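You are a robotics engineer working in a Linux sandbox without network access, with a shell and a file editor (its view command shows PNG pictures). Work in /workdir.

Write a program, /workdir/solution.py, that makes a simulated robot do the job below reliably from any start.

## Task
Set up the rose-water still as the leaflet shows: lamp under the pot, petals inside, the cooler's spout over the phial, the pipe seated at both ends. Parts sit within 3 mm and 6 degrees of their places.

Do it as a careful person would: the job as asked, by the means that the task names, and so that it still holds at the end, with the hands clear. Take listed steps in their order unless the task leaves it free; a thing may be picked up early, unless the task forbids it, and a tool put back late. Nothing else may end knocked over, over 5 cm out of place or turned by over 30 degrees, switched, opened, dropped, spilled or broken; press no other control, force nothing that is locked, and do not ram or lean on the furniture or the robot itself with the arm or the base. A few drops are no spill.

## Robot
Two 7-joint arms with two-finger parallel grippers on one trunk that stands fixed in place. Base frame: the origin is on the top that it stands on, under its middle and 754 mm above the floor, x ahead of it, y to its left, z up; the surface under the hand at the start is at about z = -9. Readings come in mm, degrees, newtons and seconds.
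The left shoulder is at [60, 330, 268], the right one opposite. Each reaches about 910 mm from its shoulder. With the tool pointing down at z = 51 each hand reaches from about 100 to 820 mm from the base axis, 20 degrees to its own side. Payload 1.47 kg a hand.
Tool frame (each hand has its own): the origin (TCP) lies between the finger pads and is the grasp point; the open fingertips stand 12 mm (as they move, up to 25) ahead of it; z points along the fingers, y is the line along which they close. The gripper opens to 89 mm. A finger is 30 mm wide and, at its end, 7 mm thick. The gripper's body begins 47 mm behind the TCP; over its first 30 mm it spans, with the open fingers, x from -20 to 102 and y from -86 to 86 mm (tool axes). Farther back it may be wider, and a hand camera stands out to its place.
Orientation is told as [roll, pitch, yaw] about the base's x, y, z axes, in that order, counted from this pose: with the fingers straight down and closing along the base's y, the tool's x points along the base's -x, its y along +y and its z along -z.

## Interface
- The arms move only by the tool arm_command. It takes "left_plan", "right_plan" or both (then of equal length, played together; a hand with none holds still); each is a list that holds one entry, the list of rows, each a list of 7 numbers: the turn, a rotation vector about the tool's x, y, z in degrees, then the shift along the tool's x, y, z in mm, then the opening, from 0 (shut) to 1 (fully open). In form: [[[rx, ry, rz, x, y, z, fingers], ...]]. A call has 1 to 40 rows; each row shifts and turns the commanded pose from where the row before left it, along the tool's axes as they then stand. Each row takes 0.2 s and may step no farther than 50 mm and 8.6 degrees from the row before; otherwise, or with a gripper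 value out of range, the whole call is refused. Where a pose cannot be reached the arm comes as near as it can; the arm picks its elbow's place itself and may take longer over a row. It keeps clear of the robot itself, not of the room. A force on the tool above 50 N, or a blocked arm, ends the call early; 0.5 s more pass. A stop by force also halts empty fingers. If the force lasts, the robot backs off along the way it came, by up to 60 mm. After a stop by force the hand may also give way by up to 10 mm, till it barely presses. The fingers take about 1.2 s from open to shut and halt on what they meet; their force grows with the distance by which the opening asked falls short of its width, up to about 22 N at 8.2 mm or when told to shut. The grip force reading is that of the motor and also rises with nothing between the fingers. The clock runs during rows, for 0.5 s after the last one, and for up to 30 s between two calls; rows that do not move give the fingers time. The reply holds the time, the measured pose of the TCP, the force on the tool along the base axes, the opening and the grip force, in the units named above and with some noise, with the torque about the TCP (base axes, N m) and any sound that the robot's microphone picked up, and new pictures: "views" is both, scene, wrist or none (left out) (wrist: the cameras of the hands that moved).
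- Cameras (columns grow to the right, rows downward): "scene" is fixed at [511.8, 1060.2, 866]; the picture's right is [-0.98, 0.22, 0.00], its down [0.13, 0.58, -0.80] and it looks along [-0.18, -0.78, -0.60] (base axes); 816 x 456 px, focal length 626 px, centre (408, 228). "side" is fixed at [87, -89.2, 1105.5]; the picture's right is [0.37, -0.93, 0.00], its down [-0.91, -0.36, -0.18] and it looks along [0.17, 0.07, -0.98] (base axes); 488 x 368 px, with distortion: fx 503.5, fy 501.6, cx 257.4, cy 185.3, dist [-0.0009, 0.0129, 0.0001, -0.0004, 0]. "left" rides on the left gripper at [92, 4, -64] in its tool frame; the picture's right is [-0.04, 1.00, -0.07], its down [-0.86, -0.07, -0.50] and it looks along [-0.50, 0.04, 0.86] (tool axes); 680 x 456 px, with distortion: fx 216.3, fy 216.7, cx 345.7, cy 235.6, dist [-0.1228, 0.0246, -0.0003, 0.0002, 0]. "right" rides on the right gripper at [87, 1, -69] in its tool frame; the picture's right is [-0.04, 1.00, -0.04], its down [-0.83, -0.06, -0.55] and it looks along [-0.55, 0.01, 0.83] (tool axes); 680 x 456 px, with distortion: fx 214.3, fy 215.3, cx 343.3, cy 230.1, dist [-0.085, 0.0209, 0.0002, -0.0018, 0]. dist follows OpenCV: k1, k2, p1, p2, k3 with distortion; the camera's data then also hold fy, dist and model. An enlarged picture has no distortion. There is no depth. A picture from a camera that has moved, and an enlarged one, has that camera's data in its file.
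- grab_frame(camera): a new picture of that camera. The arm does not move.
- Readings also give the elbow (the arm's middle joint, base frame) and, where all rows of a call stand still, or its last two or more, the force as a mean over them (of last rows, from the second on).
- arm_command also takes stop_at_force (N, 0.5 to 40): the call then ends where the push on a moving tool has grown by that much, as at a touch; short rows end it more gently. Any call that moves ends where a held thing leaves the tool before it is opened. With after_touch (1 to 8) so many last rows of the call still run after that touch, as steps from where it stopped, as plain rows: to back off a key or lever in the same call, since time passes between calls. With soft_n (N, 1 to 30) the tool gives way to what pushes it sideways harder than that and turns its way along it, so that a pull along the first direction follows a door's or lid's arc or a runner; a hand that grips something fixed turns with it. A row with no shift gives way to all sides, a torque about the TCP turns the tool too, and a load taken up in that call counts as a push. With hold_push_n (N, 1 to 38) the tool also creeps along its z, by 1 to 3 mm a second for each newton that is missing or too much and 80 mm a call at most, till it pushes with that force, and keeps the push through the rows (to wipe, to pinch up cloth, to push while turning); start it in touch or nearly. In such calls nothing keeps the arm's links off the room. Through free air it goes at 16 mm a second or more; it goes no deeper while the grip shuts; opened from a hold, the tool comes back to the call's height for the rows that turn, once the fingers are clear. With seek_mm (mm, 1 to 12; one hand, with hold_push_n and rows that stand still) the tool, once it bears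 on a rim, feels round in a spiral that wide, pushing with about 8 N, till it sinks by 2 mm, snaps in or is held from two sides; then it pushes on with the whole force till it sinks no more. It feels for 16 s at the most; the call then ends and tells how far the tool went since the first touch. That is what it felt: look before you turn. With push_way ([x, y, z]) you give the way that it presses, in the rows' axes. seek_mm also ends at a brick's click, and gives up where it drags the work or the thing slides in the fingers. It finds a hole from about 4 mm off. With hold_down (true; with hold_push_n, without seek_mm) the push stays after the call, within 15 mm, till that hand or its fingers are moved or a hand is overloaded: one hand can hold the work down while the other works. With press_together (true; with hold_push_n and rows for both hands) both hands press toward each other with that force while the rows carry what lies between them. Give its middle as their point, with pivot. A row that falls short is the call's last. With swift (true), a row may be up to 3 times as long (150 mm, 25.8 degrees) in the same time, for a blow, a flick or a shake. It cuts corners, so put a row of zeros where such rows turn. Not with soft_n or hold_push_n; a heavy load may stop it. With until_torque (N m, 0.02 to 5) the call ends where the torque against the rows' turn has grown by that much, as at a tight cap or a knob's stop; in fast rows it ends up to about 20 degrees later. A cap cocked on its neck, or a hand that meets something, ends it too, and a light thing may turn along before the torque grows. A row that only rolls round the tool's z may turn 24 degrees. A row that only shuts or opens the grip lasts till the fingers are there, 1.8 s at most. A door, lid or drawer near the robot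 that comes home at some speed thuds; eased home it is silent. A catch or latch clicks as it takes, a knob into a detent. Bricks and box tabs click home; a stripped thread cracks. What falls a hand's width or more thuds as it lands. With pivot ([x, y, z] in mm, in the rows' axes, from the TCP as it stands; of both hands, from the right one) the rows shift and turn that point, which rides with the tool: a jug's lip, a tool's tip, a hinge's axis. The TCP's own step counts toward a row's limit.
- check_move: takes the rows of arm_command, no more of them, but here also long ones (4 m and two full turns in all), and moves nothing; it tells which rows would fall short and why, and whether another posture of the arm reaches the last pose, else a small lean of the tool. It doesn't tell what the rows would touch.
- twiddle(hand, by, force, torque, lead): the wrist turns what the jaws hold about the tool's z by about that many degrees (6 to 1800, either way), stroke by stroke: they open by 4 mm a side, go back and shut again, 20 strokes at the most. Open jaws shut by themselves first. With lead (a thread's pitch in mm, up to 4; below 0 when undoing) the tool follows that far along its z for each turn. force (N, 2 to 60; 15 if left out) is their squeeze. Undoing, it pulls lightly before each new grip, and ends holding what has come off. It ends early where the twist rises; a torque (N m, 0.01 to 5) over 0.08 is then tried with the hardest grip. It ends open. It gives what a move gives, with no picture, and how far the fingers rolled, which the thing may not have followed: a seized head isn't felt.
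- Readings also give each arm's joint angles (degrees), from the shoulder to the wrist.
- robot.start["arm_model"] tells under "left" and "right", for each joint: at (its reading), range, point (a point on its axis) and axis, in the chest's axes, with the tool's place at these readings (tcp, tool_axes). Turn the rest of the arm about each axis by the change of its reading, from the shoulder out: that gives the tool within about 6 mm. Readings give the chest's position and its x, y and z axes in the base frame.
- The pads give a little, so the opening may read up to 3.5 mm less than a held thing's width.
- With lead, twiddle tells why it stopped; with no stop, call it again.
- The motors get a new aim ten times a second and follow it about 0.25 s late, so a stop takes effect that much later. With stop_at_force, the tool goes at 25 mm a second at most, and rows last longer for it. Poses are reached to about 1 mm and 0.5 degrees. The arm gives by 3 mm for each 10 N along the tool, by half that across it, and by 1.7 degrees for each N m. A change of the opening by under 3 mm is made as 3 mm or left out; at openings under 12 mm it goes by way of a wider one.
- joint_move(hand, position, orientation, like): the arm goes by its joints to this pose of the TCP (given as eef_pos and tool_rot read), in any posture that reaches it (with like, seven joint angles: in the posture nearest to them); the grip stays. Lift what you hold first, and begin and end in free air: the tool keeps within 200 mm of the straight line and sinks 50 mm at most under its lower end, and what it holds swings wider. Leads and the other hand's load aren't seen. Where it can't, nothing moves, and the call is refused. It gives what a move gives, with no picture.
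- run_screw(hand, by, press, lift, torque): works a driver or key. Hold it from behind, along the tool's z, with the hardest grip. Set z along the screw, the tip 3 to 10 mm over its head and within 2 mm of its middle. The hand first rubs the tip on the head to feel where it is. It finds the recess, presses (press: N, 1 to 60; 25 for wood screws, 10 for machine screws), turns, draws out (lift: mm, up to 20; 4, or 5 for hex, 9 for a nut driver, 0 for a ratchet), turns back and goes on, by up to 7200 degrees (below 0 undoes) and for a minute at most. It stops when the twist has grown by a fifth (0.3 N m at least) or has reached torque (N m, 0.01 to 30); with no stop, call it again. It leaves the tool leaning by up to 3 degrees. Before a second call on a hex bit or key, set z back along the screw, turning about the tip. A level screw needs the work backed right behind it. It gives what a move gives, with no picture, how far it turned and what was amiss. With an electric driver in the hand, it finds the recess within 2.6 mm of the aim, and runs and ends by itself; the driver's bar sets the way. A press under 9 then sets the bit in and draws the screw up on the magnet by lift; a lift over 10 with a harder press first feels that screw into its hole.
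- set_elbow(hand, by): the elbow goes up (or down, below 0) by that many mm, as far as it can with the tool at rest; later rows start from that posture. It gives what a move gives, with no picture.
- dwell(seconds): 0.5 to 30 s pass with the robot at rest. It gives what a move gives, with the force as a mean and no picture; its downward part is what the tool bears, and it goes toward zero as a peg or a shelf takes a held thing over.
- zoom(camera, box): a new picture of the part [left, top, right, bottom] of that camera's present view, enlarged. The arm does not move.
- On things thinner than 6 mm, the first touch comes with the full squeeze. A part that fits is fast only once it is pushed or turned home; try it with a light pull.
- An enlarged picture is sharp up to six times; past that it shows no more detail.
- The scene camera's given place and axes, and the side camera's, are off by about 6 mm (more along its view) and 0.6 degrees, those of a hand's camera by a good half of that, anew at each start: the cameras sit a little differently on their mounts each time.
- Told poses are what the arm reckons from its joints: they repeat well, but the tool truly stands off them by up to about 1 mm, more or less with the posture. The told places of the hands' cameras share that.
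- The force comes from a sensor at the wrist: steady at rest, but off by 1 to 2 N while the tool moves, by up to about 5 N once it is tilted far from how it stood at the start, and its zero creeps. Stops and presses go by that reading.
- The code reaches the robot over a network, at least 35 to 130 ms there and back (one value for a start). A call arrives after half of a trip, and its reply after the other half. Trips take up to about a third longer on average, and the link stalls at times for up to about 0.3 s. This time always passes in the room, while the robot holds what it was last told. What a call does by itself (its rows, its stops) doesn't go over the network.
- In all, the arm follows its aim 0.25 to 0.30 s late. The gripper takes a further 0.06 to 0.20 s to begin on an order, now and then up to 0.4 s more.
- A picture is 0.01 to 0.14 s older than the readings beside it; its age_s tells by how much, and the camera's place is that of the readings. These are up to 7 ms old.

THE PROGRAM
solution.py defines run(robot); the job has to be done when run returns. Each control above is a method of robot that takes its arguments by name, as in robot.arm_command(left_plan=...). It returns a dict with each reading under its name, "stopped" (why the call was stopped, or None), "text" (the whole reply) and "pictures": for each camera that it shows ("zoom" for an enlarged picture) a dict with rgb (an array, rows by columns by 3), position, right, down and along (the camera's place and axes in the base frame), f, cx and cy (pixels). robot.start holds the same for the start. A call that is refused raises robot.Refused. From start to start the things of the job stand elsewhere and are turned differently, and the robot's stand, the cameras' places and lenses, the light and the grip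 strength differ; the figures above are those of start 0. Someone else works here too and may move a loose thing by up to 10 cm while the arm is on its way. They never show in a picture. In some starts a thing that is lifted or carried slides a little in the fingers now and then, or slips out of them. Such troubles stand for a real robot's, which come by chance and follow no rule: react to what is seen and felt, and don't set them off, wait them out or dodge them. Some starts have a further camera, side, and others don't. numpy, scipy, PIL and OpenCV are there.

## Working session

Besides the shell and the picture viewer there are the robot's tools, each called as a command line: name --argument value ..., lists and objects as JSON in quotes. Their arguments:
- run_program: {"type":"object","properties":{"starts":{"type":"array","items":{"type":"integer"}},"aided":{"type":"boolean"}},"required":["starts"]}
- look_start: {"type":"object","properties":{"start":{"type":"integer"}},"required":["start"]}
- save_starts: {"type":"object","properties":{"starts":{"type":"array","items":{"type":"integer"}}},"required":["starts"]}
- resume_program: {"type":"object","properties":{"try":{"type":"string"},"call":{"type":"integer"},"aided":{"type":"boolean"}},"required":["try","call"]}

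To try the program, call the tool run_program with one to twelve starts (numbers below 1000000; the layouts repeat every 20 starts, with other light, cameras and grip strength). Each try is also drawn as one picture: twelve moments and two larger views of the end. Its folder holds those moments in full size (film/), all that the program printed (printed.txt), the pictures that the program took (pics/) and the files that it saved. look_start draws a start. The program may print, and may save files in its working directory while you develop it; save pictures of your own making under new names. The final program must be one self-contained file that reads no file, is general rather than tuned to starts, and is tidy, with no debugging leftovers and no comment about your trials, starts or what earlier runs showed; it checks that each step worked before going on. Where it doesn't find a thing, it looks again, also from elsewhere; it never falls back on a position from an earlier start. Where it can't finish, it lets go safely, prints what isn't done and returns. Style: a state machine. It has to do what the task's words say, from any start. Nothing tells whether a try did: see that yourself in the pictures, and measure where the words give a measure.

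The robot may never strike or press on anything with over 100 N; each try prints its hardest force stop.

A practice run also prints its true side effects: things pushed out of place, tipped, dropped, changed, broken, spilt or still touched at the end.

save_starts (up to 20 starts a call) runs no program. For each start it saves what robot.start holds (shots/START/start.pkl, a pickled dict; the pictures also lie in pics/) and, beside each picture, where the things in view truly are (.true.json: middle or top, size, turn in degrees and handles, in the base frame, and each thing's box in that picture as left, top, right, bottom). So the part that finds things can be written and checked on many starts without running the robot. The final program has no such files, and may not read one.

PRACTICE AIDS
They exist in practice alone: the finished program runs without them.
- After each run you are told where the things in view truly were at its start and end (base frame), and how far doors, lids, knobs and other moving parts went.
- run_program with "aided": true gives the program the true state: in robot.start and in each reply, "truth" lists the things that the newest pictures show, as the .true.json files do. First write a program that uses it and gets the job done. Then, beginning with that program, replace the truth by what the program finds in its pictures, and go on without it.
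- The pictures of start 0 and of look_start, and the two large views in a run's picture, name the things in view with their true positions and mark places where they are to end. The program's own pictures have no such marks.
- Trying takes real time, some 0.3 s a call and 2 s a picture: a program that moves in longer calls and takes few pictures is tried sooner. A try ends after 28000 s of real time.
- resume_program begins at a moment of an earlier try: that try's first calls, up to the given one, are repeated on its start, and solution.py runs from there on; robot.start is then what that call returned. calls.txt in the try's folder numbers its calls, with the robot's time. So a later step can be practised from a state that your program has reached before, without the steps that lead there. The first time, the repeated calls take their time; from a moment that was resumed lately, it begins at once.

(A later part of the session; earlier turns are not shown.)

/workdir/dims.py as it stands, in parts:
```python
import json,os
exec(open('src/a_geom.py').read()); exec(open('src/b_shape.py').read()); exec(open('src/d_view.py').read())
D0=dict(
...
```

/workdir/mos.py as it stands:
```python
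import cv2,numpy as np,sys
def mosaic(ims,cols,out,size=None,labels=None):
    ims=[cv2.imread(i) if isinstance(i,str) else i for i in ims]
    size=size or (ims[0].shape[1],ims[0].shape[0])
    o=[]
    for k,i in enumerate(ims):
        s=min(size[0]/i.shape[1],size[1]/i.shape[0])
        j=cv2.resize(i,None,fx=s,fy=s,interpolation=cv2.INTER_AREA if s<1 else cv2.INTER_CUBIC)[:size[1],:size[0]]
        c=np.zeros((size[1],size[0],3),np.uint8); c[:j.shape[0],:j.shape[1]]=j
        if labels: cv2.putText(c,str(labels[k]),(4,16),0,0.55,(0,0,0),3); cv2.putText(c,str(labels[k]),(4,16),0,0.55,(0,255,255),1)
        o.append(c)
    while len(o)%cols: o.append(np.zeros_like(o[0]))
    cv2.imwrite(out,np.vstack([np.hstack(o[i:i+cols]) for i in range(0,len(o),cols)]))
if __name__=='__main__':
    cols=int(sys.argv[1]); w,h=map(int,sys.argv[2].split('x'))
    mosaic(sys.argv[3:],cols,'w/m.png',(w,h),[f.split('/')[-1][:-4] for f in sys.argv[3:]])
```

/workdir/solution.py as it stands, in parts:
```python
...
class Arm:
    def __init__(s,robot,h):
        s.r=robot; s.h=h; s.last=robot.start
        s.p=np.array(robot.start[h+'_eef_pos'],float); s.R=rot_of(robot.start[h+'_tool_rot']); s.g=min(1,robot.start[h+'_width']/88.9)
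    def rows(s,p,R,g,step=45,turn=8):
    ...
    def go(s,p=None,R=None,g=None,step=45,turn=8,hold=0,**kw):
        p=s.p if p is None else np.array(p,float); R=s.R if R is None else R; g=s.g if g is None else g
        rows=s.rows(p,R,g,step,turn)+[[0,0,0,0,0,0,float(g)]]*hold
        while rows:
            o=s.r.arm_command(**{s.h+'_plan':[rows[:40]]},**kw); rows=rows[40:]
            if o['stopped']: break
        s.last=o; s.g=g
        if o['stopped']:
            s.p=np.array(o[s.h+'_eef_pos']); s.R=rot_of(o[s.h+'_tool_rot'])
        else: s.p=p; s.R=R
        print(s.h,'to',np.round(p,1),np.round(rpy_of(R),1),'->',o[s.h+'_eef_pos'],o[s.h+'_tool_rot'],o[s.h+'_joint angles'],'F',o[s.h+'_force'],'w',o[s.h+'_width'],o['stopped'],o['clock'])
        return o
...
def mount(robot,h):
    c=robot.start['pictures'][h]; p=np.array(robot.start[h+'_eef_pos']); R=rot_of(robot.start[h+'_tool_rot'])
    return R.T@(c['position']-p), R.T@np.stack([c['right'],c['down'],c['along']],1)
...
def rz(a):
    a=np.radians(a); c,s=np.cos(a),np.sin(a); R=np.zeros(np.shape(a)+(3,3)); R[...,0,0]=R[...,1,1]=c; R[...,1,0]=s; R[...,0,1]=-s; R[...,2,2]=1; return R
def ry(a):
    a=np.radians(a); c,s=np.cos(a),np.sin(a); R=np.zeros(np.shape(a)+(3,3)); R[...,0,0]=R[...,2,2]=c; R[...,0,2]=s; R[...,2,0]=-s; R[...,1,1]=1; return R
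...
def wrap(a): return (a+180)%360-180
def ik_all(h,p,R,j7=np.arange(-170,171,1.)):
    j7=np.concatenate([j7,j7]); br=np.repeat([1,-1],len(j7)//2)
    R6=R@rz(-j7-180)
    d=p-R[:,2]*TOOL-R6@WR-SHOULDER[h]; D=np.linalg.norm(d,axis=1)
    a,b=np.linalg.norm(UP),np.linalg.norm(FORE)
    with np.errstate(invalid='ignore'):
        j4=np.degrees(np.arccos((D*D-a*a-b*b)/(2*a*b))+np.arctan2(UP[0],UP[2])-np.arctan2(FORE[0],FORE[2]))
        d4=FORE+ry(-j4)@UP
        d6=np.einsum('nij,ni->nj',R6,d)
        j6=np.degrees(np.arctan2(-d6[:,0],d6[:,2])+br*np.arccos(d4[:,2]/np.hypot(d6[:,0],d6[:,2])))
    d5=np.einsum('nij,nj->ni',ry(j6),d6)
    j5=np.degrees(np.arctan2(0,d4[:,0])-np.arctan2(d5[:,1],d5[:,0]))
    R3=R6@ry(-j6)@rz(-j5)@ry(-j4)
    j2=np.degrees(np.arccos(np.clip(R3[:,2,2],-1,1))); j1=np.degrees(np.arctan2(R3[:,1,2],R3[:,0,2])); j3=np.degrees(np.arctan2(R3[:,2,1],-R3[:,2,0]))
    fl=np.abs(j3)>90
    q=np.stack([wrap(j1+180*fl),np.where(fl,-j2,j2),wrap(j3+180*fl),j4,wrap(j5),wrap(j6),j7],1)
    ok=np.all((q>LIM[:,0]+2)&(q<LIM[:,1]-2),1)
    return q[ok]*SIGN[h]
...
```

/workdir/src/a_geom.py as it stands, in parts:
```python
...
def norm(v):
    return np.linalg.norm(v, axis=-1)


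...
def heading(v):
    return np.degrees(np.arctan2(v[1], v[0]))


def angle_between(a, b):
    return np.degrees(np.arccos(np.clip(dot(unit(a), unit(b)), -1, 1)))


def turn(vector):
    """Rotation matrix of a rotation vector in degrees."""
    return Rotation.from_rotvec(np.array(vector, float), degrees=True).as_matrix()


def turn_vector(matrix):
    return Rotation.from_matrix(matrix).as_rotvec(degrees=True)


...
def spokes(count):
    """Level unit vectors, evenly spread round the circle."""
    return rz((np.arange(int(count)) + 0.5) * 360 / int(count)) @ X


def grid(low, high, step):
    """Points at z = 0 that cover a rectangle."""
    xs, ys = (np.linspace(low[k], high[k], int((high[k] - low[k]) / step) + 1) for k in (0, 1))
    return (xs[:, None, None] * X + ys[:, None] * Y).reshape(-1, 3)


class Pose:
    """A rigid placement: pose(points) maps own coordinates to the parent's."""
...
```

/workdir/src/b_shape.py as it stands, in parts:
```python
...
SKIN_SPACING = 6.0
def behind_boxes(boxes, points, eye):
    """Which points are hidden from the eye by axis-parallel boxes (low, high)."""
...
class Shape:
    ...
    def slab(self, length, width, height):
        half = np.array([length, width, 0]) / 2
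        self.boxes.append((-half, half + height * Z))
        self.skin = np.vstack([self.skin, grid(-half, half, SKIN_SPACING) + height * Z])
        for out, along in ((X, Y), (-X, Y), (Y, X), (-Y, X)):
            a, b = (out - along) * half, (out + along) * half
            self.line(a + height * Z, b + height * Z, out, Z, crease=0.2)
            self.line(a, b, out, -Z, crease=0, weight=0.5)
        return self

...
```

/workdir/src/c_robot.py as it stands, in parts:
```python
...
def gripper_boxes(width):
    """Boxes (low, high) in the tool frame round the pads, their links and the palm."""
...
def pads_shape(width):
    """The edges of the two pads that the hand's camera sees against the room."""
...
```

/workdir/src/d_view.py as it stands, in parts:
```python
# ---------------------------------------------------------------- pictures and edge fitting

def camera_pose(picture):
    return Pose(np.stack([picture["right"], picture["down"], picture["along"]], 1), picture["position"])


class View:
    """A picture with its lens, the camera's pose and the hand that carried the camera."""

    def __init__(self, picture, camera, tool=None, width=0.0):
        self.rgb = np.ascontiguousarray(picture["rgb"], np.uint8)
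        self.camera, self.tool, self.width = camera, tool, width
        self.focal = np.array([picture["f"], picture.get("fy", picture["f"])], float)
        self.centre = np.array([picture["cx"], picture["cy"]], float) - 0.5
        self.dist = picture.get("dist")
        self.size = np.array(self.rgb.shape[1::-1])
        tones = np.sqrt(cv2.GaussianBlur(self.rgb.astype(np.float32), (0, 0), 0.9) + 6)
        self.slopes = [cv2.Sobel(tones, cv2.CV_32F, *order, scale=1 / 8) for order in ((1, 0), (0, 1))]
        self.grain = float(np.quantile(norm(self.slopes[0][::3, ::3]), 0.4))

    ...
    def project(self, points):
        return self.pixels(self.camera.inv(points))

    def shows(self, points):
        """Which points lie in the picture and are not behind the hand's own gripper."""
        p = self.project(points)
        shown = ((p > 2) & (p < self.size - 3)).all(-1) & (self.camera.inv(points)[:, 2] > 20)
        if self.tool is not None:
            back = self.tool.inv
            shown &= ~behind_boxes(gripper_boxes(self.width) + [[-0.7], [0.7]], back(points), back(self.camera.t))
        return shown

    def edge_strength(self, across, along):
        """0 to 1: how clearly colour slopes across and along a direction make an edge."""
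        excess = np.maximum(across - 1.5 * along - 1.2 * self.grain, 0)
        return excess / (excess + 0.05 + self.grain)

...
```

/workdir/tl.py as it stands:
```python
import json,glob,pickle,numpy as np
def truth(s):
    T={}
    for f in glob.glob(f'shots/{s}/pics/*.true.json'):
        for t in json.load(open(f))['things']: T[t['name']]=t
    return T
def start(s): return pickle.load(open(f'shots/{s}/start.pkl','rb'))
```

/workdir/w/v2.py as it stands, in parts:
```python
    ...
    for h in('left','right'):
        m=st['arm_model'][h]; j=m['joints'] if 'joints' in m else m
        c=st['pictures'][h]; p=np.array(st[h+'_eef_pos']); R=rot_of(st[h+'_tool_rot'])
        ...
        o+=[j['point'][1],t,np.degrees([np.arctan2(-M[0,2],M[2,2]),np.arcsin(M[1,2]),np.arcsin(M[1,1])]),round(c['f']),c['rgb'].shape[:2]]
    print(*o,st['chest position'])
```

```bash
cd /workdir && python3 - <<'E'
s=open('src/b_shape.py').read()
s=s.replace("[self.skin, grid(-half, half, SKIN_SPACING) + height * Z]","[self.skin, -half, half, grid(-half, half, SKIN_SPACING) + height * Z]")
open('src/b_shape.py','w').write(s)
s=open('src/d_view.py').read()
a=s.index('    def shows'); b=s.index('    def edge_strength')
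s=s[:a]+'''    def frames(self, points):
        p = self.project(points)
        return ((p > 2) & (p < self.size - 3)).all(-1) & (self.camera.inv(points)[..., 2] > 20)

    def shows(self, points):
        """Which points lie in the picture and are not behind the hand's own gripper."""
        back = self.tool.inv
        blinds = gripper_boxes(self.width) + [[-0.7], [0.7]]
        return self.frames(points) & ~behind_boxes(blinds, back(points), back(self.camera.t))

'''+s[b:]
s=s.replace("camera, tool=None, width=0.0)","camera, tool, width)")
open('src/d_view.py','w').write(s)
E
cat > src/f_arm.py <<'E'


# ---------------------------------------------------------------- one arm

class Setback(Exception):
    """A step did not go as it should."""


class Arm:
    """Readings, kinematics, moves and camera of one arm."""

    def __init__(self, robot, name):
        self.robot, self.name = robot, name
        model = robot.start["arm_model"][name]
        self.shoulder = np.array(model["point"][1]) + robot.start["chest position"]
        self.side = np.sign(self.shoulder[1])
        self.signs = np.resize([-self.side, 1], 7)
        self.limits = np.array(model["range"], float)
        self.note(robot.start)
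        self.opening = self.width
        picture = robot.start["pictures"][name]
        self.lens = View(picture, camera_pose(picture), self.tool, self.width)
        self.mount = self.told_mount = self.tool.inv @ self.lens.camera

    def note(self, reply):
        def reading(key):
            return np.array(reply[f"{self.name}_{key}"], float)

        turned = Rotation.from_euler("xyz", reading("tool_rot"), degrees=True).as_matrix()
        self.tool = Pose(turned @ FINGERS_DOWN, reading("eef_pos"))
        self.joints, self.width, self.force = reading("joint angles"), float(reading("width")), reading("force")
        return reply["stopped"]

    def skeleton(self, joints):
        """Elbow, start of the forearm and wrist at these joint angles."""
        q = np.moveaxis(joints * self.signs, -1, 0)
        upper = rz(q[0]) @ ry(q[1]) @ rz(q[2])
        elbow, fore = self.shoulder + upper @ UPPER_ARM, upper @ ry(q[3])
        return elbow, elbow + fore @ (FOREARM * X), elbow + fore @ FOREARM

    def postures(self, tool):
        """Joint angles that reach a tool pose, solved in closed form for each angle of the last joint."""
        j7 = np.tile(np.arange(-170, 171, 2.0), 2)
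        hand = tool.R @ rz(-j7 - 180)
        span = tool(-FLANGE_TO_TCP * Z) - hand @ WRIST - self.shoulder
        upper, fore = norm(UPPER_ARM), norm(FOREARM)
        in_hand = np.einsum("nij,ni->nj", hand, span)
        with np.errstate(invalid="ignore"):
            j4 = np.degrees(np.arccos((dot(span, span) - upper ** 2 - fore ** 2) / (2 * upper * fore))
                            + np.arcsin(UPPER_ARM[0] / upper) - np.arcsin(FOREARM[0] / fore))
            in_forearm = FOREARM + ry(-j4) @ UPPER_ARM
            bend = np.repeat([1, -1], len(j7) // 2) * np.arccos(in_forearm[:, 2] / norm(in_hand[:, ::2]))
        j6 = np.degrees(np.arctan2(-in_hand[:, 0], in_hand[:, 2]) + bend)
        j5 = heading(in_forearm.T) - heading(np.einsum("nij,nj->in", ry(j6), in_hand))
        root = hand @ ry(-j6) @ rz(-j5) @ ry(-j4)
        j1, j3 = heading(root[:, :, 2].T), wrap(180 - heading(root[:, 2].T))
        j2 = np.degrees(np.arccos(np.clip(root[:, 2, 2], -1, 1)))
        flip = np.abs(j3) > 90
        joints = np.c_[wrap(j1 + 180 * flip), j2 * (1 - 2 * flip), wrap(j3 + 180 * flip), j4, wrap(j5), wrap(j6), j7]
        return (joints * self.signs)[self.leeway(joints).min(-1) > 2]

    def leeway(self, joints):
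        return np.minimum(joints - self.limits[:, 0], self.limits[:, 1] - joints)

    def posture(self, tool):
        """The easiest elbow-up posture for a tool pose and its strain, or None and infinity."""
        joints = self.postures(tool)
        elbow, _, wrist = self.skeleton(joints)
        swivel = 90 - angle_between(np.cross(elbow - self.shoulder, wrist - self.shoulder), Z)
        strain = ((swivel / 15) ** 2 + ((joints[:, 2::2] / (60, 70, 130)) ** 2).sum(1)
                  + (np.maximum(0, self.shoulder[2] + 80 - elbow[:, 2]) / 30) ** 2
                  + (np.maximum(0, 12 - self.leeway(joints)) ** 2).sum(1) / 25)
        if not len(joints) or strain.min() > 6:
            return None, np.inf
        return joints[strain.argmin()], strain.min()

    def rows(self, poses, step, opening):
        rows, here = [], self.tool
        for pose in poses:
            twist, shift = turn_vector(here.R.T @ pose.R), pose.t - here.t
            count = int(max(norm(shift) / step, norm(twist) / max(step / 5, 2))) + 1
            rows += [np.r_[twist / count, shift / count @ here.R @ turn(twist * k / count),
                           np.clip(opening / FULL_OPENING, 0, 1)].tolist() for k in range(count)]
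            here = pose
        return rows

    def follow(self, poses, step=35.0, **options):
        """Moves along straight lines through the poses; tells why it was stopped, if it was."""
        rows = self.rows(list(poses) + [poses[-1]], step, self.opening)
        for first in range(0, len(rows), 40):
            stopped = self.note(self.robot.arm_command(**{self.name + "_plan": [rows[first:first + 40]]}, **options))
            if stopped:
                return stopped
        return None

    def can_follow(self, poses):
        rows = self.rows(poses, 400.0, self.opening)
        try:
            return "fall short" not in self.robot.check_move(**{self.name + "_plan": [rows]})["text"]
        except self.robot.Refused:
            return False

    def swing(self, tool):
        """Goes to a pose by the joints, in its easiest posture; tells whether it got there."""
        joints, _ = self.posture(tool)
        if joints is None:
            return False
        angles = Rotation.from_matrix(tool.R @ FINGERS_DOWN).as_euler("xyz", degrees=True)
        try:
            self.note(self.robot.joint_move(hand=self.name, position=tool.t.tolist(),
                                            orientation=angles.tolist(), like=joints.tolist()))
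        except self.robot.Refused:
            return False
        self.note(self.robot.dwell(seconds=0.5))
        return norm(self.tool.t - tool.t) < 5

    def set_opening(self, opening):
        self.opening = opening
        self.follow([self.tool] * 2)

    def look(self, points=None):
        """A picture, enlarged on the given points as far as the camera sees them."""
        size = self.lens.size
        low, high = np.zeros(2), size.astype(float)
        if points is not None:
            local = (self.tool @ self.mount).inv(points)
            slopes = np.clip(local[:, :2] / np.maximum(local[:, 2:], 1.0), -1.6, 1.6)
            pixels = np.clip(self.lens.pixels(np.c_[slopes, np.ones(len(slopes))]), low, high)
            half = size * np.clip((np.ptp(pixels, axis=0) / size).max() * 0.55 + 0.025, 1 / 12, 0.5)
            middle = np.clip((pixels.min(0) + pixels.max(0)) / 2, half, size - half)
            low, high = middle - half, middle + half
        picture = self.robot.zoom(camera=self.name, box=[round(v) for v in (*low, *high)])["pictures"]["zoom"]
        tool = camera_pose(picture) @ self.told_mount.inv
        return View(picture, tool @ self.mount, tool, self.width)

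    def viewpoint(self, target, distance, azimuth, pitch):
        """The tool pose that shows a target in the free part of the picture, ahead of the fingers."""
        R = rz(azimuth + 180) @ ry(pitch) @ FINGERS_DOWN
        return Pose(R, target - R @ (distance * ry(-15) @ Z + self.mount.t))
E
cat > w/collect.py <<'E'

def run(robot):
    import pickle
    A={h:Arm(robot,h) for h in('left','right')}
    T={t['name']:t for t in robot.start['truth']}
    D=[]
    def rec(tag,a,v): D.append((tag,a.name,dict(rgb=v.rgb,f=v.focal[0],fy=v.focal[1],cx=v.centre[0]+.5,cy=v.centre[1]+.5),v.tool.R,v.tool.t,v.width))
    def park(a): a.swing(Pose(rz(-120*a.side)@FINGERS_DOWN,[220,607*a.side,350]))
    def surv(a,y):
        ok=a.swing(a.viewpoint(np.array([350,y*a.side,0]),460,0,15))
        if not ok: print('no survey pose',a.name,y)
        rec('survey',a,a.look(grid((80,y*a.side-300),(540,y*a.side+300),100)+40*Z))
        rec('fingers',a,a.look(a.tool(pads_shape(a.width).edges[:,:3])))
    for a in A.values(): surv(a,400); park(a)
    for a in A.values():
        surv(a,110)
        T.update({t['name']:t for t in robot.grab_frame(camera=a.name)['truth']})
        c=np.array(T['still stand']['centre']); az=heading(c-a.shoulder)
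        for d,p in ((0,-20),(110,20),(-110,0)):
            if a.swing(a.viewpoint(c,270,az+d,p)):
                rec('stand',a,a.look(c+spokes(12)*130)); rec('fingers',a,a.look(a.tool(pads_shape(a.width).edges[:,:3])))
            else: print('no',a.name,d,p)
        park(a)
    pickle.dump((D,T,{h:(a.mount.R,a.mount.t) for h,a in A.items()}),open('survey.pkl','wb'))
E
cat src/*.py w/collect.py > solution.py && python3 - <<'E'
import sys; sys.path.insert(0,'.')
from lib import *
from tl import start
class R: pass
r=R(); r.start=start(0)
for h in('left','right'):
    a=Arm(r,h)
    for y in (400,110):
        p=a.viewpoint(np.array([350,y*a.side,0]),460,0,15); t=time.time(); print(p.t,p.R[:,2],(p@a.mount).t,a.posture(p),time.time()-t)
    print(a.posture(a.tool),a.joints)
P=np.array([[start(s)[h+'_eef_pos'] for h in('left','right')] for s in range(40)]); print(P.min(0),P.max(0))
E
```

```text
[278.62 403.5  374.41] [ 0.26 -0.   -0.97] [350. 400. 460.] (array([-23.94, -59.92,  -0.59, 140.12,   5.62,  86.1 , -24.  ]), np.float64(0.04176750357288461)) 0.0009312629699707031
[278.62 113.5  374.41] [ 0.26 -0.   -0.97] [350. 110. 460.] (array([ 52.17, -40.81,   1.15, 130.84, -11.34,  81.01,  54.  ]), np.float64(0.20163975820301447)) 0.0006744861602783203
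(array([  34.33,    6.54,    3.54,  105.08,   -0.43,   68.38, -142.  ]), np.float64(1.1973696631512294)) [  24.4    6.7   14.   105.1   -1.7   68.3 -141.1]
[ 283.36 -398.8   370.56] [ 0.26 -0.   -0.97] [ 350. -400.  460.] (array([-21.78, -59.76,  -0.65, 140.8 ,   5.06,  85.05, -22.  ]), np.float64(0.0354029787198866)) 0.0007917881011962891
[ 283.36 -108.8   370.56] [ 0.26 -0.   -0.97] [ 350. -110.  460.] (array([ 51.96, -39.7 ,   1.11, 130.86, -11.38,  79.86,  54.  ]), np.float64(0.20154565025545995)) 0.000614166259765625
(array([-23.58, -19.57,   8.72, 121.92,   2.95,  77.55, 164.  ]), np.float64(1.692015255033002)) [-65.4 -27.7  41.7 121.3  18.2  80.7 149.8]
[[ 327.8  -63.5  246.8]
 [ 344.3 -507.1  243.5]] [[540.5 308.8 354.5]
 [539.9 -35.6 356.2]]
```

run_program --starts '[43,46,54,56,20,33,19,12,15,5,10,17]' --aided true

```text
start 43: the program ran to its end; ended at 63 s after 50 calls; force stops 0; side effects: none; picture: runs/009_start43/film.png
truly, at the start (base frame, mm): still stand middle [236.0, 65.0, 40.0], turned 166.0 degrees; spirit lamp middle [271.0, 514.0, 21.0], turned 85.0 degrees; blue phial middle [303.0, -276.0, 34.0], turned -158.0 degrees; copper still pot middle [379.0, 545.0, 50.0], turned -99.0 degrees; petal basket middle [293.0, 316.0, 35.0], turned -156.0 degrees; onion dome middle [342.0, 335.0, 36.0], turned -131.0 degrees; coil cooler middle [330.0, -179.0, 59.0], turned -65.0 degrees; swan-neck pipe middle [414.0, -182.0, 37.0], turned -84.0 degrees; pipe board middle [327.0, -191.0, 12.0], turned -84.0 degrees; still leaflet middle [587.0, 92.0, 121.0], turned -93.0 degrees; pot board middle [304.0, 420.0, -2.0], turned -91.0 degrees
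truly, at the end (base frame, mm): still stand middle [236.0, 65.0, 40.0], turned 166.0 degrees; spirit lamp middle [271.0, 514.0, 21.0], turned 85.0 degrees; blue phial middle [303.0, -276.0, 34.0], turned -158.0 degrees; copper still pot middle [379.0, 545.0, 50.0], turned -99.0 degrees; petal basket middle [293.0, 316.0, 35.0], turned -156.0 degrees; onion dome middle [342.0, 335.0, 36.0], turned -131.0 degrees; coil cooler middle [330.0, -179.0, 59.0], turned -65.0 degrees; swan-neck pipe middle [414.0, -182.0, 37.0], turned -84.0 degrees; pot board middle [304.0, 420.0, -2.0], turned -91.0 degrees

start 46: the program ran to its end; ended at 58 s after 47 calls; force stops 0; side effects: none; picture: runs/009_start46/film.png
truly, at the start (base frame, mm): still stand middle [214.0, 130.0, 42.0], turned 89.0 degrees; spirit lamp middle [213.0, 504.0, 24.0], turned 81.0 degrees; blue phial middle [215.0, -335.0, 15.0], turned 180.0 degrees; copper still pot middle [372.0, 531.0, 55.0], turned 156.0 degrees; petal basket middle [210.0, 386.0, 37.0], turned 96.0 degrees; onion dome middle [303.0, 345.0, 38.0], turned 110.0 degrees; coil cooler middle [284.0, -96.0, 62.0], turned 157.0 degrees; swan-neck pipe middle [406.0, -160.0, 39.0], turned -83.0 degrees; still leaflet middle [588.0, 203.0, 121.0], turned -86.0 degrees; pipe board middle [319.0, -170.0, 14.0], turned -83.0 degrees; pot board middle [275.0, 436.0, 0.0], turned -79.0 degrees; small yellow t-shirt middle [541.0, 519.0, 28.0], its own corners (two of the hem, then the upper outer ends) [[620.0, 529.0, -3.0], [548.0, 516.0, -3.0], [485.0, 614.0, -3.0], [601.0, 446.0, -3.0]], the middle of its top edge [456.0, 535.0, 1.0], 20% lying open
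truly, at the end (base frame, mm): still stand middle [214.0, 130.0, 42.0], turned 89.0 degrees; spirit lamp middle [213.0, 504.0, 24.0], turned 81.0 degrees; blue phial middle [215.0, -335.0, 15.0], turned 180.0 degrees; copper still pot middle [372.0, 531.0, 55.0], turned 156.0 degrees; petal basket middle [210.0, 386.0, 37.0], turned 96.0 degrees; onion dome middle [303.0, 345.0, 38.0], turned 110.0 degrees; coil cooler middle [284.0, -96.0, 62.0], turned 157.0 degrees; swan-neck pipe middle [406.0, -160.0, 39.0], turned -83.0 degrees; pot board middle [275.0, 436.0, 0.0], turned -79.0 degrees
no right 0 -20

start 54: the program ran to its end; ended at 64 s after 50 calls; force stops 0; side effects: none; picture: runs/009_start54/film.png
truly, at the start (base frame, mm): still stand middle [251.0, 82.0, 43.0], turned 81.0 degrees; spirit lamp middle [207.0, 477.0, 26.0], turned 50.0 degrees; blue phial middle [256.0, -277.0, 37.0], turned 49.0 degrees; copper still pot middle [329.0, 455.0, 56.0], turned 103.0 degrees; petal basket middle [181.0, 312.0, 38.0], turned 26.0 degrees; onion dome middle [282.0, 343.0, 39.0], turned 47.0 degrees; coil cooler middle [372.0, -128.0, 61.0], turned -13.0 degrees; swan-neck pipe middle [441.0, -210.0, 40.0], turned -80.0 degrees; pipe board middle [358.0, -225.0, 16.0], turned -80.0 degrees; still leaflet middle [587.0, 127.0, 130.0], turned -82.0 degrees; pot board middle [280.0, 383.0, 3.0], turned -84.0 degrees; small yellow t-shirt middle [534.0, 482.0, 31.0], its own corners (two of the hem, then the upper outer ends) [[612.0, 495.0, 0.0], [541.0, 479.0, 0.0], [474.0, 574.0, 0.0], [597.0, 411.0, 0.0]], the middle of its top edge [448.0, 495.0, 4.0], 20% lying open
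truly, at the end (base frame, mm): still stand middle [251.0, 82.0, 43.0], turned 81.0 degrees; spirit lamp middle [207.0, 477.0, 26.0], turned 50.0 degrees; blue phial middle [256.0, -277.0, 37.0], turned 49.0 degrees; copper still pot middle [329.0, 455.0, 56.0], turned 103.0 degrees; petal basket middle [181.0, 312.0, 38.0], turned 26.0 degrees; onion dome middle [282.0, 343.0, 39.0], turned 47.0 degrees; coil cooler middle [372.0, -128.0, 61.0], turned -13.0 degrees; swan-neck pipe middle [441.0, -210.0, 40.0], turned -80.0 degrees; pot board middle [280.0, 383.0, 3.0], turned -84.0 degrees

start 56: the program ran to its end; ended at 62 s after 50 calls; force stops 0; side effects: none; picture: runs/009_start56/film.png
truly, at the start (base frame, mm): still stand middle [297.0, 35.0, 42.0], turned 4.0 degrees; spirit lamp middle [141.0, 425.0, 20.0], turned 158.0 degrees; blue phial middle [302.0, -337.0, 35.0], turned -31.0 degrees; copper still pot middle [320.0, 441.0, 54.0], turned 76.0 degrees; petal basket middle [273.0, 322.0, 36.0], turned -34.0 degrees; onion dome middle [344.0, 216.0, 37.0], turned -146.0 degrees; coil cooler middle [357.0, -172.0, 61.0], turned 45.0 degrees; swan-neck pipe middle [457.0, -272.0, 38.0], turned -80.0 degrees; still leaflet middle [596.0, 53.0, 119.0], turned -86.0 degrees; pipe board middle [371.0, -287.0, 14.0], turned -80.0 degrees; pot board middle [304.0, 327.0, 0.0], turned -85.0 degrees
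truly, at the end (base frame, mm): still stand middle [297.0, 35.0, 42.0], turned 4.0 degrees; spirit lamp middle [141.0, 425.0, 20.0], turned 158.0 degrees; blue phial middle [302.0, -337.0, 35.0], turned -31.0 degrees; copper still pot middle [320.0, 441.0, 54.0], turned 76.0 degrees; petal basket middle [273.0, 322.0, 36.0], turned -34.0 degrees; onion dome middle [344.0, 216.0, 37.0], turned -146.0 degrees; coil cooler middle [357.0, -172.0, 61.0], turned 45.0 degrees; swan-neck pipe middle [457.0, -272.0, 38.0], turned -80.0 degrees

start 20: the program ran to its end; ended at 65 s after 50 calls; force stops 0; side effects: none; picture: runs/009_start20/film.png
truly, at the start (base frame, mm): still stand middle [229.0, -32.0, 36.0], turned 23.0 degrees; spirit lamp middle [215.0, 384.0, 13.0], turned -113.0 degrees; blue phial middle [186.0, -383.0, 25.0], turned 62.0 degrees; copper still pot middle [430.0, 298.0, 48.0], turned 5.0 degrees; petal basket middle [299.0, 215.0, 30.0], turned -140.0 degrees; onion dome middle [373.0, 179.0, 31.0], turned -57.0 degrees; coil cooler middle [283.0, -237.0, 54.0], turned 145.0 degrees; swan-neck pipe middle [421.0, -333.0, 32.0], turned -91.0 degrees; still leaflet middle [618.0, -35.0, 114.0], turned -89.0 degrees; pipe board middle [336.0, -331.0, 8.0], turned -91.0 degrees; pot board middle [357.0, 254.0, -5.0], turned -93.0 degrees
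truly, at the end (base frame, mm): still stand middle [229.0, -32.0, 36.0], turned 23.0 degrees; spirit lamp middle [215.0, 384.0, 13.0], turned -113.0 degrees; blue phial middle [186.0, -383.0, 25.0], turned 62.0 degrees; copper still pot middle [430.0, 298.0, 48.0], turned 5.0 degrees; petal basket middle [299.0, 215.0, 30.0], turned -140.0 degrees; onion dome middle [373.0, 179.0, 31.0], turned -57.0 degrees; coil cooler middle [283.0, -237.0, 54.0], turned 145.0 degrees; swan-neck pipe middle [421.0, -333.0, 32.0], turned -91.0 degrees

start 33: the program ran to its end; ended at 59 s after 50 calls; force stops 0; side effects: none; picture: runs/009_start33/film.png
truly, at the start (base frame, mm): still stand middle [243.0, -17.0, 41.0], turned -118.0 degrees; spirit lamp middle [186.0, 346.0, 21.0], turned -32.0 degrees; blue phial middle [286.0, -433.0, 34.0], turned -60.0 degrees; copper still pot middle [325.0, 325.0, 53.0], turned -51.0 degrees; petal basket middle [212.0, 161.0, 30.0], turned -144.0 degrees; onion dome middle [300.0, 224.0, 35.0], turned -7.0 degrees; coil cooler middle [330.0, -249.0, 59.0], turned 37.0 degrees; swan-neck pipe middle [431.0, -307.0, 37.0], turned -79.0 degrees; still leaflet middle [591.0, 14.0, 127.0], turned -81.0 degrees; pipe board middle [347.0, -324.0, 12.0], turned -79.0 degrees; pot board middle [305.0, 290.0, -1.0], turned -88.0 degrees
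truly, at the end (base frame, mm): still stand middle [243.0, -17.0, 41.0], turned -118.0 degrees; spirit lamp middle [186.0, 346.0, 21.0], turned -32.0 degrees; blue phial middle [286.0, -433.0, 34.0], turned -60.0 degrees; copper still pot middle [325.0, 325.0, 53.0], turned -51.0 degrees; petal basket middle [212.0, 161.0, 30.0], turned -144.0 degrees; onion dome middle [300.0, 224.0, 35.0], turned -7.0 degrees; coil cooler middle [330.0, -249.0, 59.0], turned 37.0 degrees; swan-neck pipe middle [431.0, -307.0, 37.0], turned -79.0 degrees

start 19: the program ran to its end; ended at 60 s after 50 calls; force stops 0; side effects: none; picture: runs/009_start19/film.png
truly, at the start (base frame, mm): still stand middle [275.0, -44.0, 40.0], turned -90.0 degrees; spirit lamp middle [210.0, 317.0, 21.0], turned -165.0 degrees; blue phial middle [229.0, -359.0, 33.0], turned 71.0 degrees; copper still pot middle [367.0, 344.0, 52.0], turned 81.0 degrees; petal basket middle [183.0, 250.0, 34.0], turned -177.0 degrees; onion dome middle [279.0, 181.0, 35.0], turned -112.0 degrees; coil cooler middle [272.0, -254.0, 59.0], turned -28.0 degrees; swan-neck pipe middle [353.0, -326.0, 36.0], turned -87.0 degrees; still leaflet middle [557.0, -41.0, 119.0], turned -90.0 degrees; pipe board middle [265.0, -330.0, 11.0], turned -87.0 degrees; pot board middle [280.0, 262.0, -3.0], turned -87.0 degrees; small yellow t-shirt middle [544.0, 328.0, 25.0], its own corners (two of the hem, then the upper outer ends) [[623.0, 330.0, -5.0], [551.0, 324.0, -5.0], [497.0, 428.0, -6.0], [597.0, 249.0, -6.0]], the middle of its top edge [461.0, 353.0, -2.0], 20% lying open
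truly, at the end (base frame, mm): still stand middle [275.0, -44.0, 40.0], turned -90.0 degrees; spirit lamp middle [210.0, 317.0, 21.0], turned -165.0 degrees; blue phial middle [229.0, -359.0, 33.0], turned 71.0 degrees; copper still pot middle [367.0, 344.0, 52.0], turned 81.0 degrees; petal basket middle [183.0, 250.0, 34.0], turned -177.0 degrees; onion dome middle [279.0, 181.0, 35.0], turned -112.0 degrees; coil cooler middle [272.0, -254.0, 59.0], turned -28.0 degrees; swan-neck pipe middle [353.0, -326.0, 36.0], turned -87.0 degrees

start 12: the program ran to its end; ended at 59 s after 50 calls; force stops 0; side effects: none; picture: runs/009_start12/film.png
truly, at the start (base frame, mm): still stand middle [255.0, -40.0, 43.0], turned -92.0 degrees; spirit lamp middle [175.0, 280.0, 25.0], turned 151.0 degrees; blue phial middle [249.0, -403.0, 37.0], turned -56.0 degrees; copper still pot middle [368.0, 361.0, 55.0], turned 127.0 degrees; petal basket middle [262.0, 261.0, 38.0], turned -108.0 degrees; onion dome middle [326.0, 255.0, 39.0], turned 85.0 degrees; coil cooler middle [317.0, -244.0, 61.0], turned 173.0 degrees; swan-neck pipe middle [417.0, -282.0, 40.0], turned -81.0 degrees; still leaflet middle [591.0, 55.0, 125.0], turned -82.0 degrees; pipe board middle [334.0, -295.0, 16.0], turned -81.0 degrees
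truly, at the end (base frame, mm): still stand middle [255.0, -40.0, 43.0], turned -92.0 degrees; spirit lamp middle [175.0, 280.0, 25.0], turned 151.0 degrees; blue phial middle [249.0, -403.0, 37.0], turned -56.0 degrees; copper still pot middle [368.0, 361.0, 55.0], turned 127.0 degrees; petal basket middle [262.0, 261.0, 38.0], turned -108.0 degrees; onion dome middle [326.0, 255.0, 39.0], turned 85.0 degrees; coil cooler middle [317.0, -244.0, 61.0], turned 173.0 degrees; swan-neck pipe middle [417.0, -282.0, 40.0], turned -81.0 degrees

start 15: the program ran to its end; ended at 61 s after 50 calls; force stops 0; side effects: none; picture: runs/009_start15/film.png
truly, at the start (base frame, mm): still stand middle [277.0, 94.0, 40.0], turned -14.0 degrees; spirit lamp middle [201.0, 363.0, 22.0], turned -128.0 degrees; blue phial middle [187.0, -422.0, 26.0], turned -176.0 degrees; copper still pot middle [388.0, 444.0, 53.0], turned -61.0 degrees; petal basket middle [244.0, 268.0, 35.0], turned 88.0 degrees; onion dome middle [297.0, 332.0, 36.0], turned 144.0 degrees; coil cooler middle [302.0, -186.0, 59.0], turned 84.0 degrees; swan-neck pipe middle [414.0, -261.0, 37.0], turned -85.0 degrees; still leaflet middle [570.0, 34.0, 126.0], turned -88.0 degrees; pipe board middle [329.0, -268.0, 13.0], turned -85.0 degrees; pot board middle [301.0, 339.0, -1.0], turned -87.0 degrees
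truly, at the end (base frame, mm): still stand middle [277.0, 94.0, 40.0], turned -14.0 degrees; spirit lamp middle [201.0, 363.0, 22.0], turned -128.0 degrees; blue phial middle [187.0, -422.0, 26.0], turned -176.0 degrees; copper still pot middle [388.0, 444.0, 53.0], turned -61.0 degrees; petal basket middle [244.0, 268.0, 35.0], turned 88.0 degrees; onion dome middle [297.0, 332.0, 36.0], turned 144.0 degrees; coil cooler middle [302.0, -186.0, 59.0], turned 84.0 degrees; swan-neck pipe middle [414.0, -261.0, 37.0], turned -85.0 degrees; pot board middle [301.0, 339.0, -1.0], turned -87.0 degrees

start 5: the program ran to its end; ended at 60 s after 50 calls; force stops 0; side effects: none; picture: runs/009_start5/film.png
truly, at the start (base frame, mm): still stand middle [321.0, 4.0, 37.0], turned 156.0 degrees; spirit lamp middle [219.0, 417.0, 19.0], turned -142.0 degrees; blue phial middle [303.0, -307.0, 31.0], turned 60.0 degrees; copper still pot middle [440.0, 415.0, 50.0], turned 90.0 degrees; petal basket middle [246.0, 295.0, 32.0], turned -144.0 degrees; onion dome middle [362.0, 282.0, 33.0], turned -11.0 degrees; coil cooler middle [332.0, -204.0, 56.0], turned -26.0 degrees; swan-neck pipe middle [398.0, -238.0, 34.0], turned -98.0 degrees; still leaflet middle [613.0, 38.0, 116.0], turned -90.0 degrees; pipe board middle [314.0, -226.0, 10.0], turned -98.0 degrees; pot board middle [361.0, 378.0, -3.0], turned -96.0 degrees
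truly, at the end (base frame, mm): still stand middle [321.0, 4.0, 37.0], turned 156.0 degrees; spirit lamp middle [219.0, 417.0, 19.0], turned -142.0 degrees; blue phial middle [303.0, -307.0, 31.0], turned 60.0 degrees; copper still pot middle [440.0, 415.0, 50.0], turned 90.0 degrees; petal basket middle [246.0, 295.0, 32.0], turned -144.0 degrees; onion dome middle [362.0, 282.0, 33.0], turned -11.0 degrees; coil cooler middle [332.0, -204.0, 56.0], turned -26.0 degrees; swan-neck pipe middle [398.0, -238.0, 34.0], turned -98.0 degrees; pot board middle [361.0, 378.0, -3.0], turned -96.0 degrees

start 10: the program ran to its end; ended at 62 s after 50 calls; force stops 0; side effects: none; picture: runs/009_start10/film.png
truly, at the start (base frame, mm): still stand middle [362.0, 17.0, 44.0], turned 106.0 degrees; spirit lamp middle [259.0, 412.0, 26.0], turned 52.0 degrees; blue phial middle [202.0, -344.0, 37.0], turned 176.0 degrees; copper still pot middle [407.0, 404.0, 56.0], turned -80.0 degrees; petal basket middle [242.0, 301.0, 38.0], turned 76.0 degrees; onion dome middle [359.0, 282.0, 39.0], turned 106.0 degrees; coil cooler middle [284.0, -205.0, 62.0], turned -87.0 degrees; swan-neck pipe middle [382.0, -277.0, 40.0], turned -92.0 degrees; still leaflet middle [584.0, -31.0, 124.0], turned -96.0 degrees; pipe board middle [297.0, -275.0, 16.0], turned -92.0 degrees; pot board middle [342.0, 337.0, 3.0], turned -97.0 degrees; small yellow t-shirt middle [600.0, 374.0, 31.0], its own corners (two of the hem, then the upper outer ends) [[679.0, 374.0, 1.0], [606.0, 370.0, 1.0], [556.0, 476.0, 0.0], [650.0, 294.0, 0.0]], the middle of its top edge [517.0, 402.0, 4.0], 20% lying open
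truly, at the end (base frame, mm): still stand middle [362.0, 17.0, 44.0], turned 106.0 degrees; spirit lamp middle [259.0, 412.0, 26.0], turned 52.0 degrees; blue phial middle [202.0, -344.0, 37.0], turned 176.0 degrees; copper still pot middle [407.0, 404.0, 56.0], turned -80.0 degrees; petal basket middle [242.0, 301.0, 38.0], turned 76.0 degrees; onion dome middle [359.0, 282.0, 39.0], turned 106.0 degrees; coil cooler middle [284.0, -205.0, 62.0], turned -87.0 degrees; swan-neck pipe middle [382.0, -277.0, 40.0], turned -92.0 degrees

start 17: the program ran to its end; ended at 56 s after 47 calls; force stops 0; side effects: none; picture: runs/009_start17/film.png
truly, at the start (base frame, mm): still stand middle [257.0, -91.0, 42.0], turned 163.0 degrees; spirit lamp middle [301.0, 290.0, 22.0], turned -82.0 degrees; blue phial middle [231.0, -434.0, 35.0], turned 68.0 degrees; copper still pot middle [392.0, 346.0, 54.0], turned -78.0 degrees; petal basket middle [237.0, 192.0, 35.0], turned 8.0 degrees; onion dome middle [335.0, 207.0, 36.0], turned -179.0 degrees; coil cooler middle [333.0, -317.0, 61.0], turned -153.0 degrees; swan-neck pipe middle [427.0, -335.0, 38.0], turned -78.0 degrees; still leaflet middle [595.0, 16.0, 124.0], turned -86.0 degrees; pipe board middle [341.0, -354.0, 13.0], turned -78.0 degrees; pot board middle [330.0, 249.0, -1.0], turned -92.0 degrees
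truly, at the end (base frame, mm): still stand middle [257.0, -91.0, 42.0], turned 163.0 degrees; spirit lamp middle [301.0, 290.0, 22.0], turned -82.0 degrees; blue phial middle [231.0, -434.0, 35.0], turned 68.0 degrees; copper still pot middle [392.0, 346.0, 54.0], turned -78.0 degrees; petal basket middle [237.0, 192.0, 35.0], turned 8.0 degrees; onion dome middle [335.0, 207.0, 36.0], turned -179.0 degrees; coil cooler middle [333.0, -317.0, 61.0], turned -153.0 degrees; swan-neck pipe middle [427.0, -335.0, 38.0], turned -78.0 degrees
no left 110 20
```

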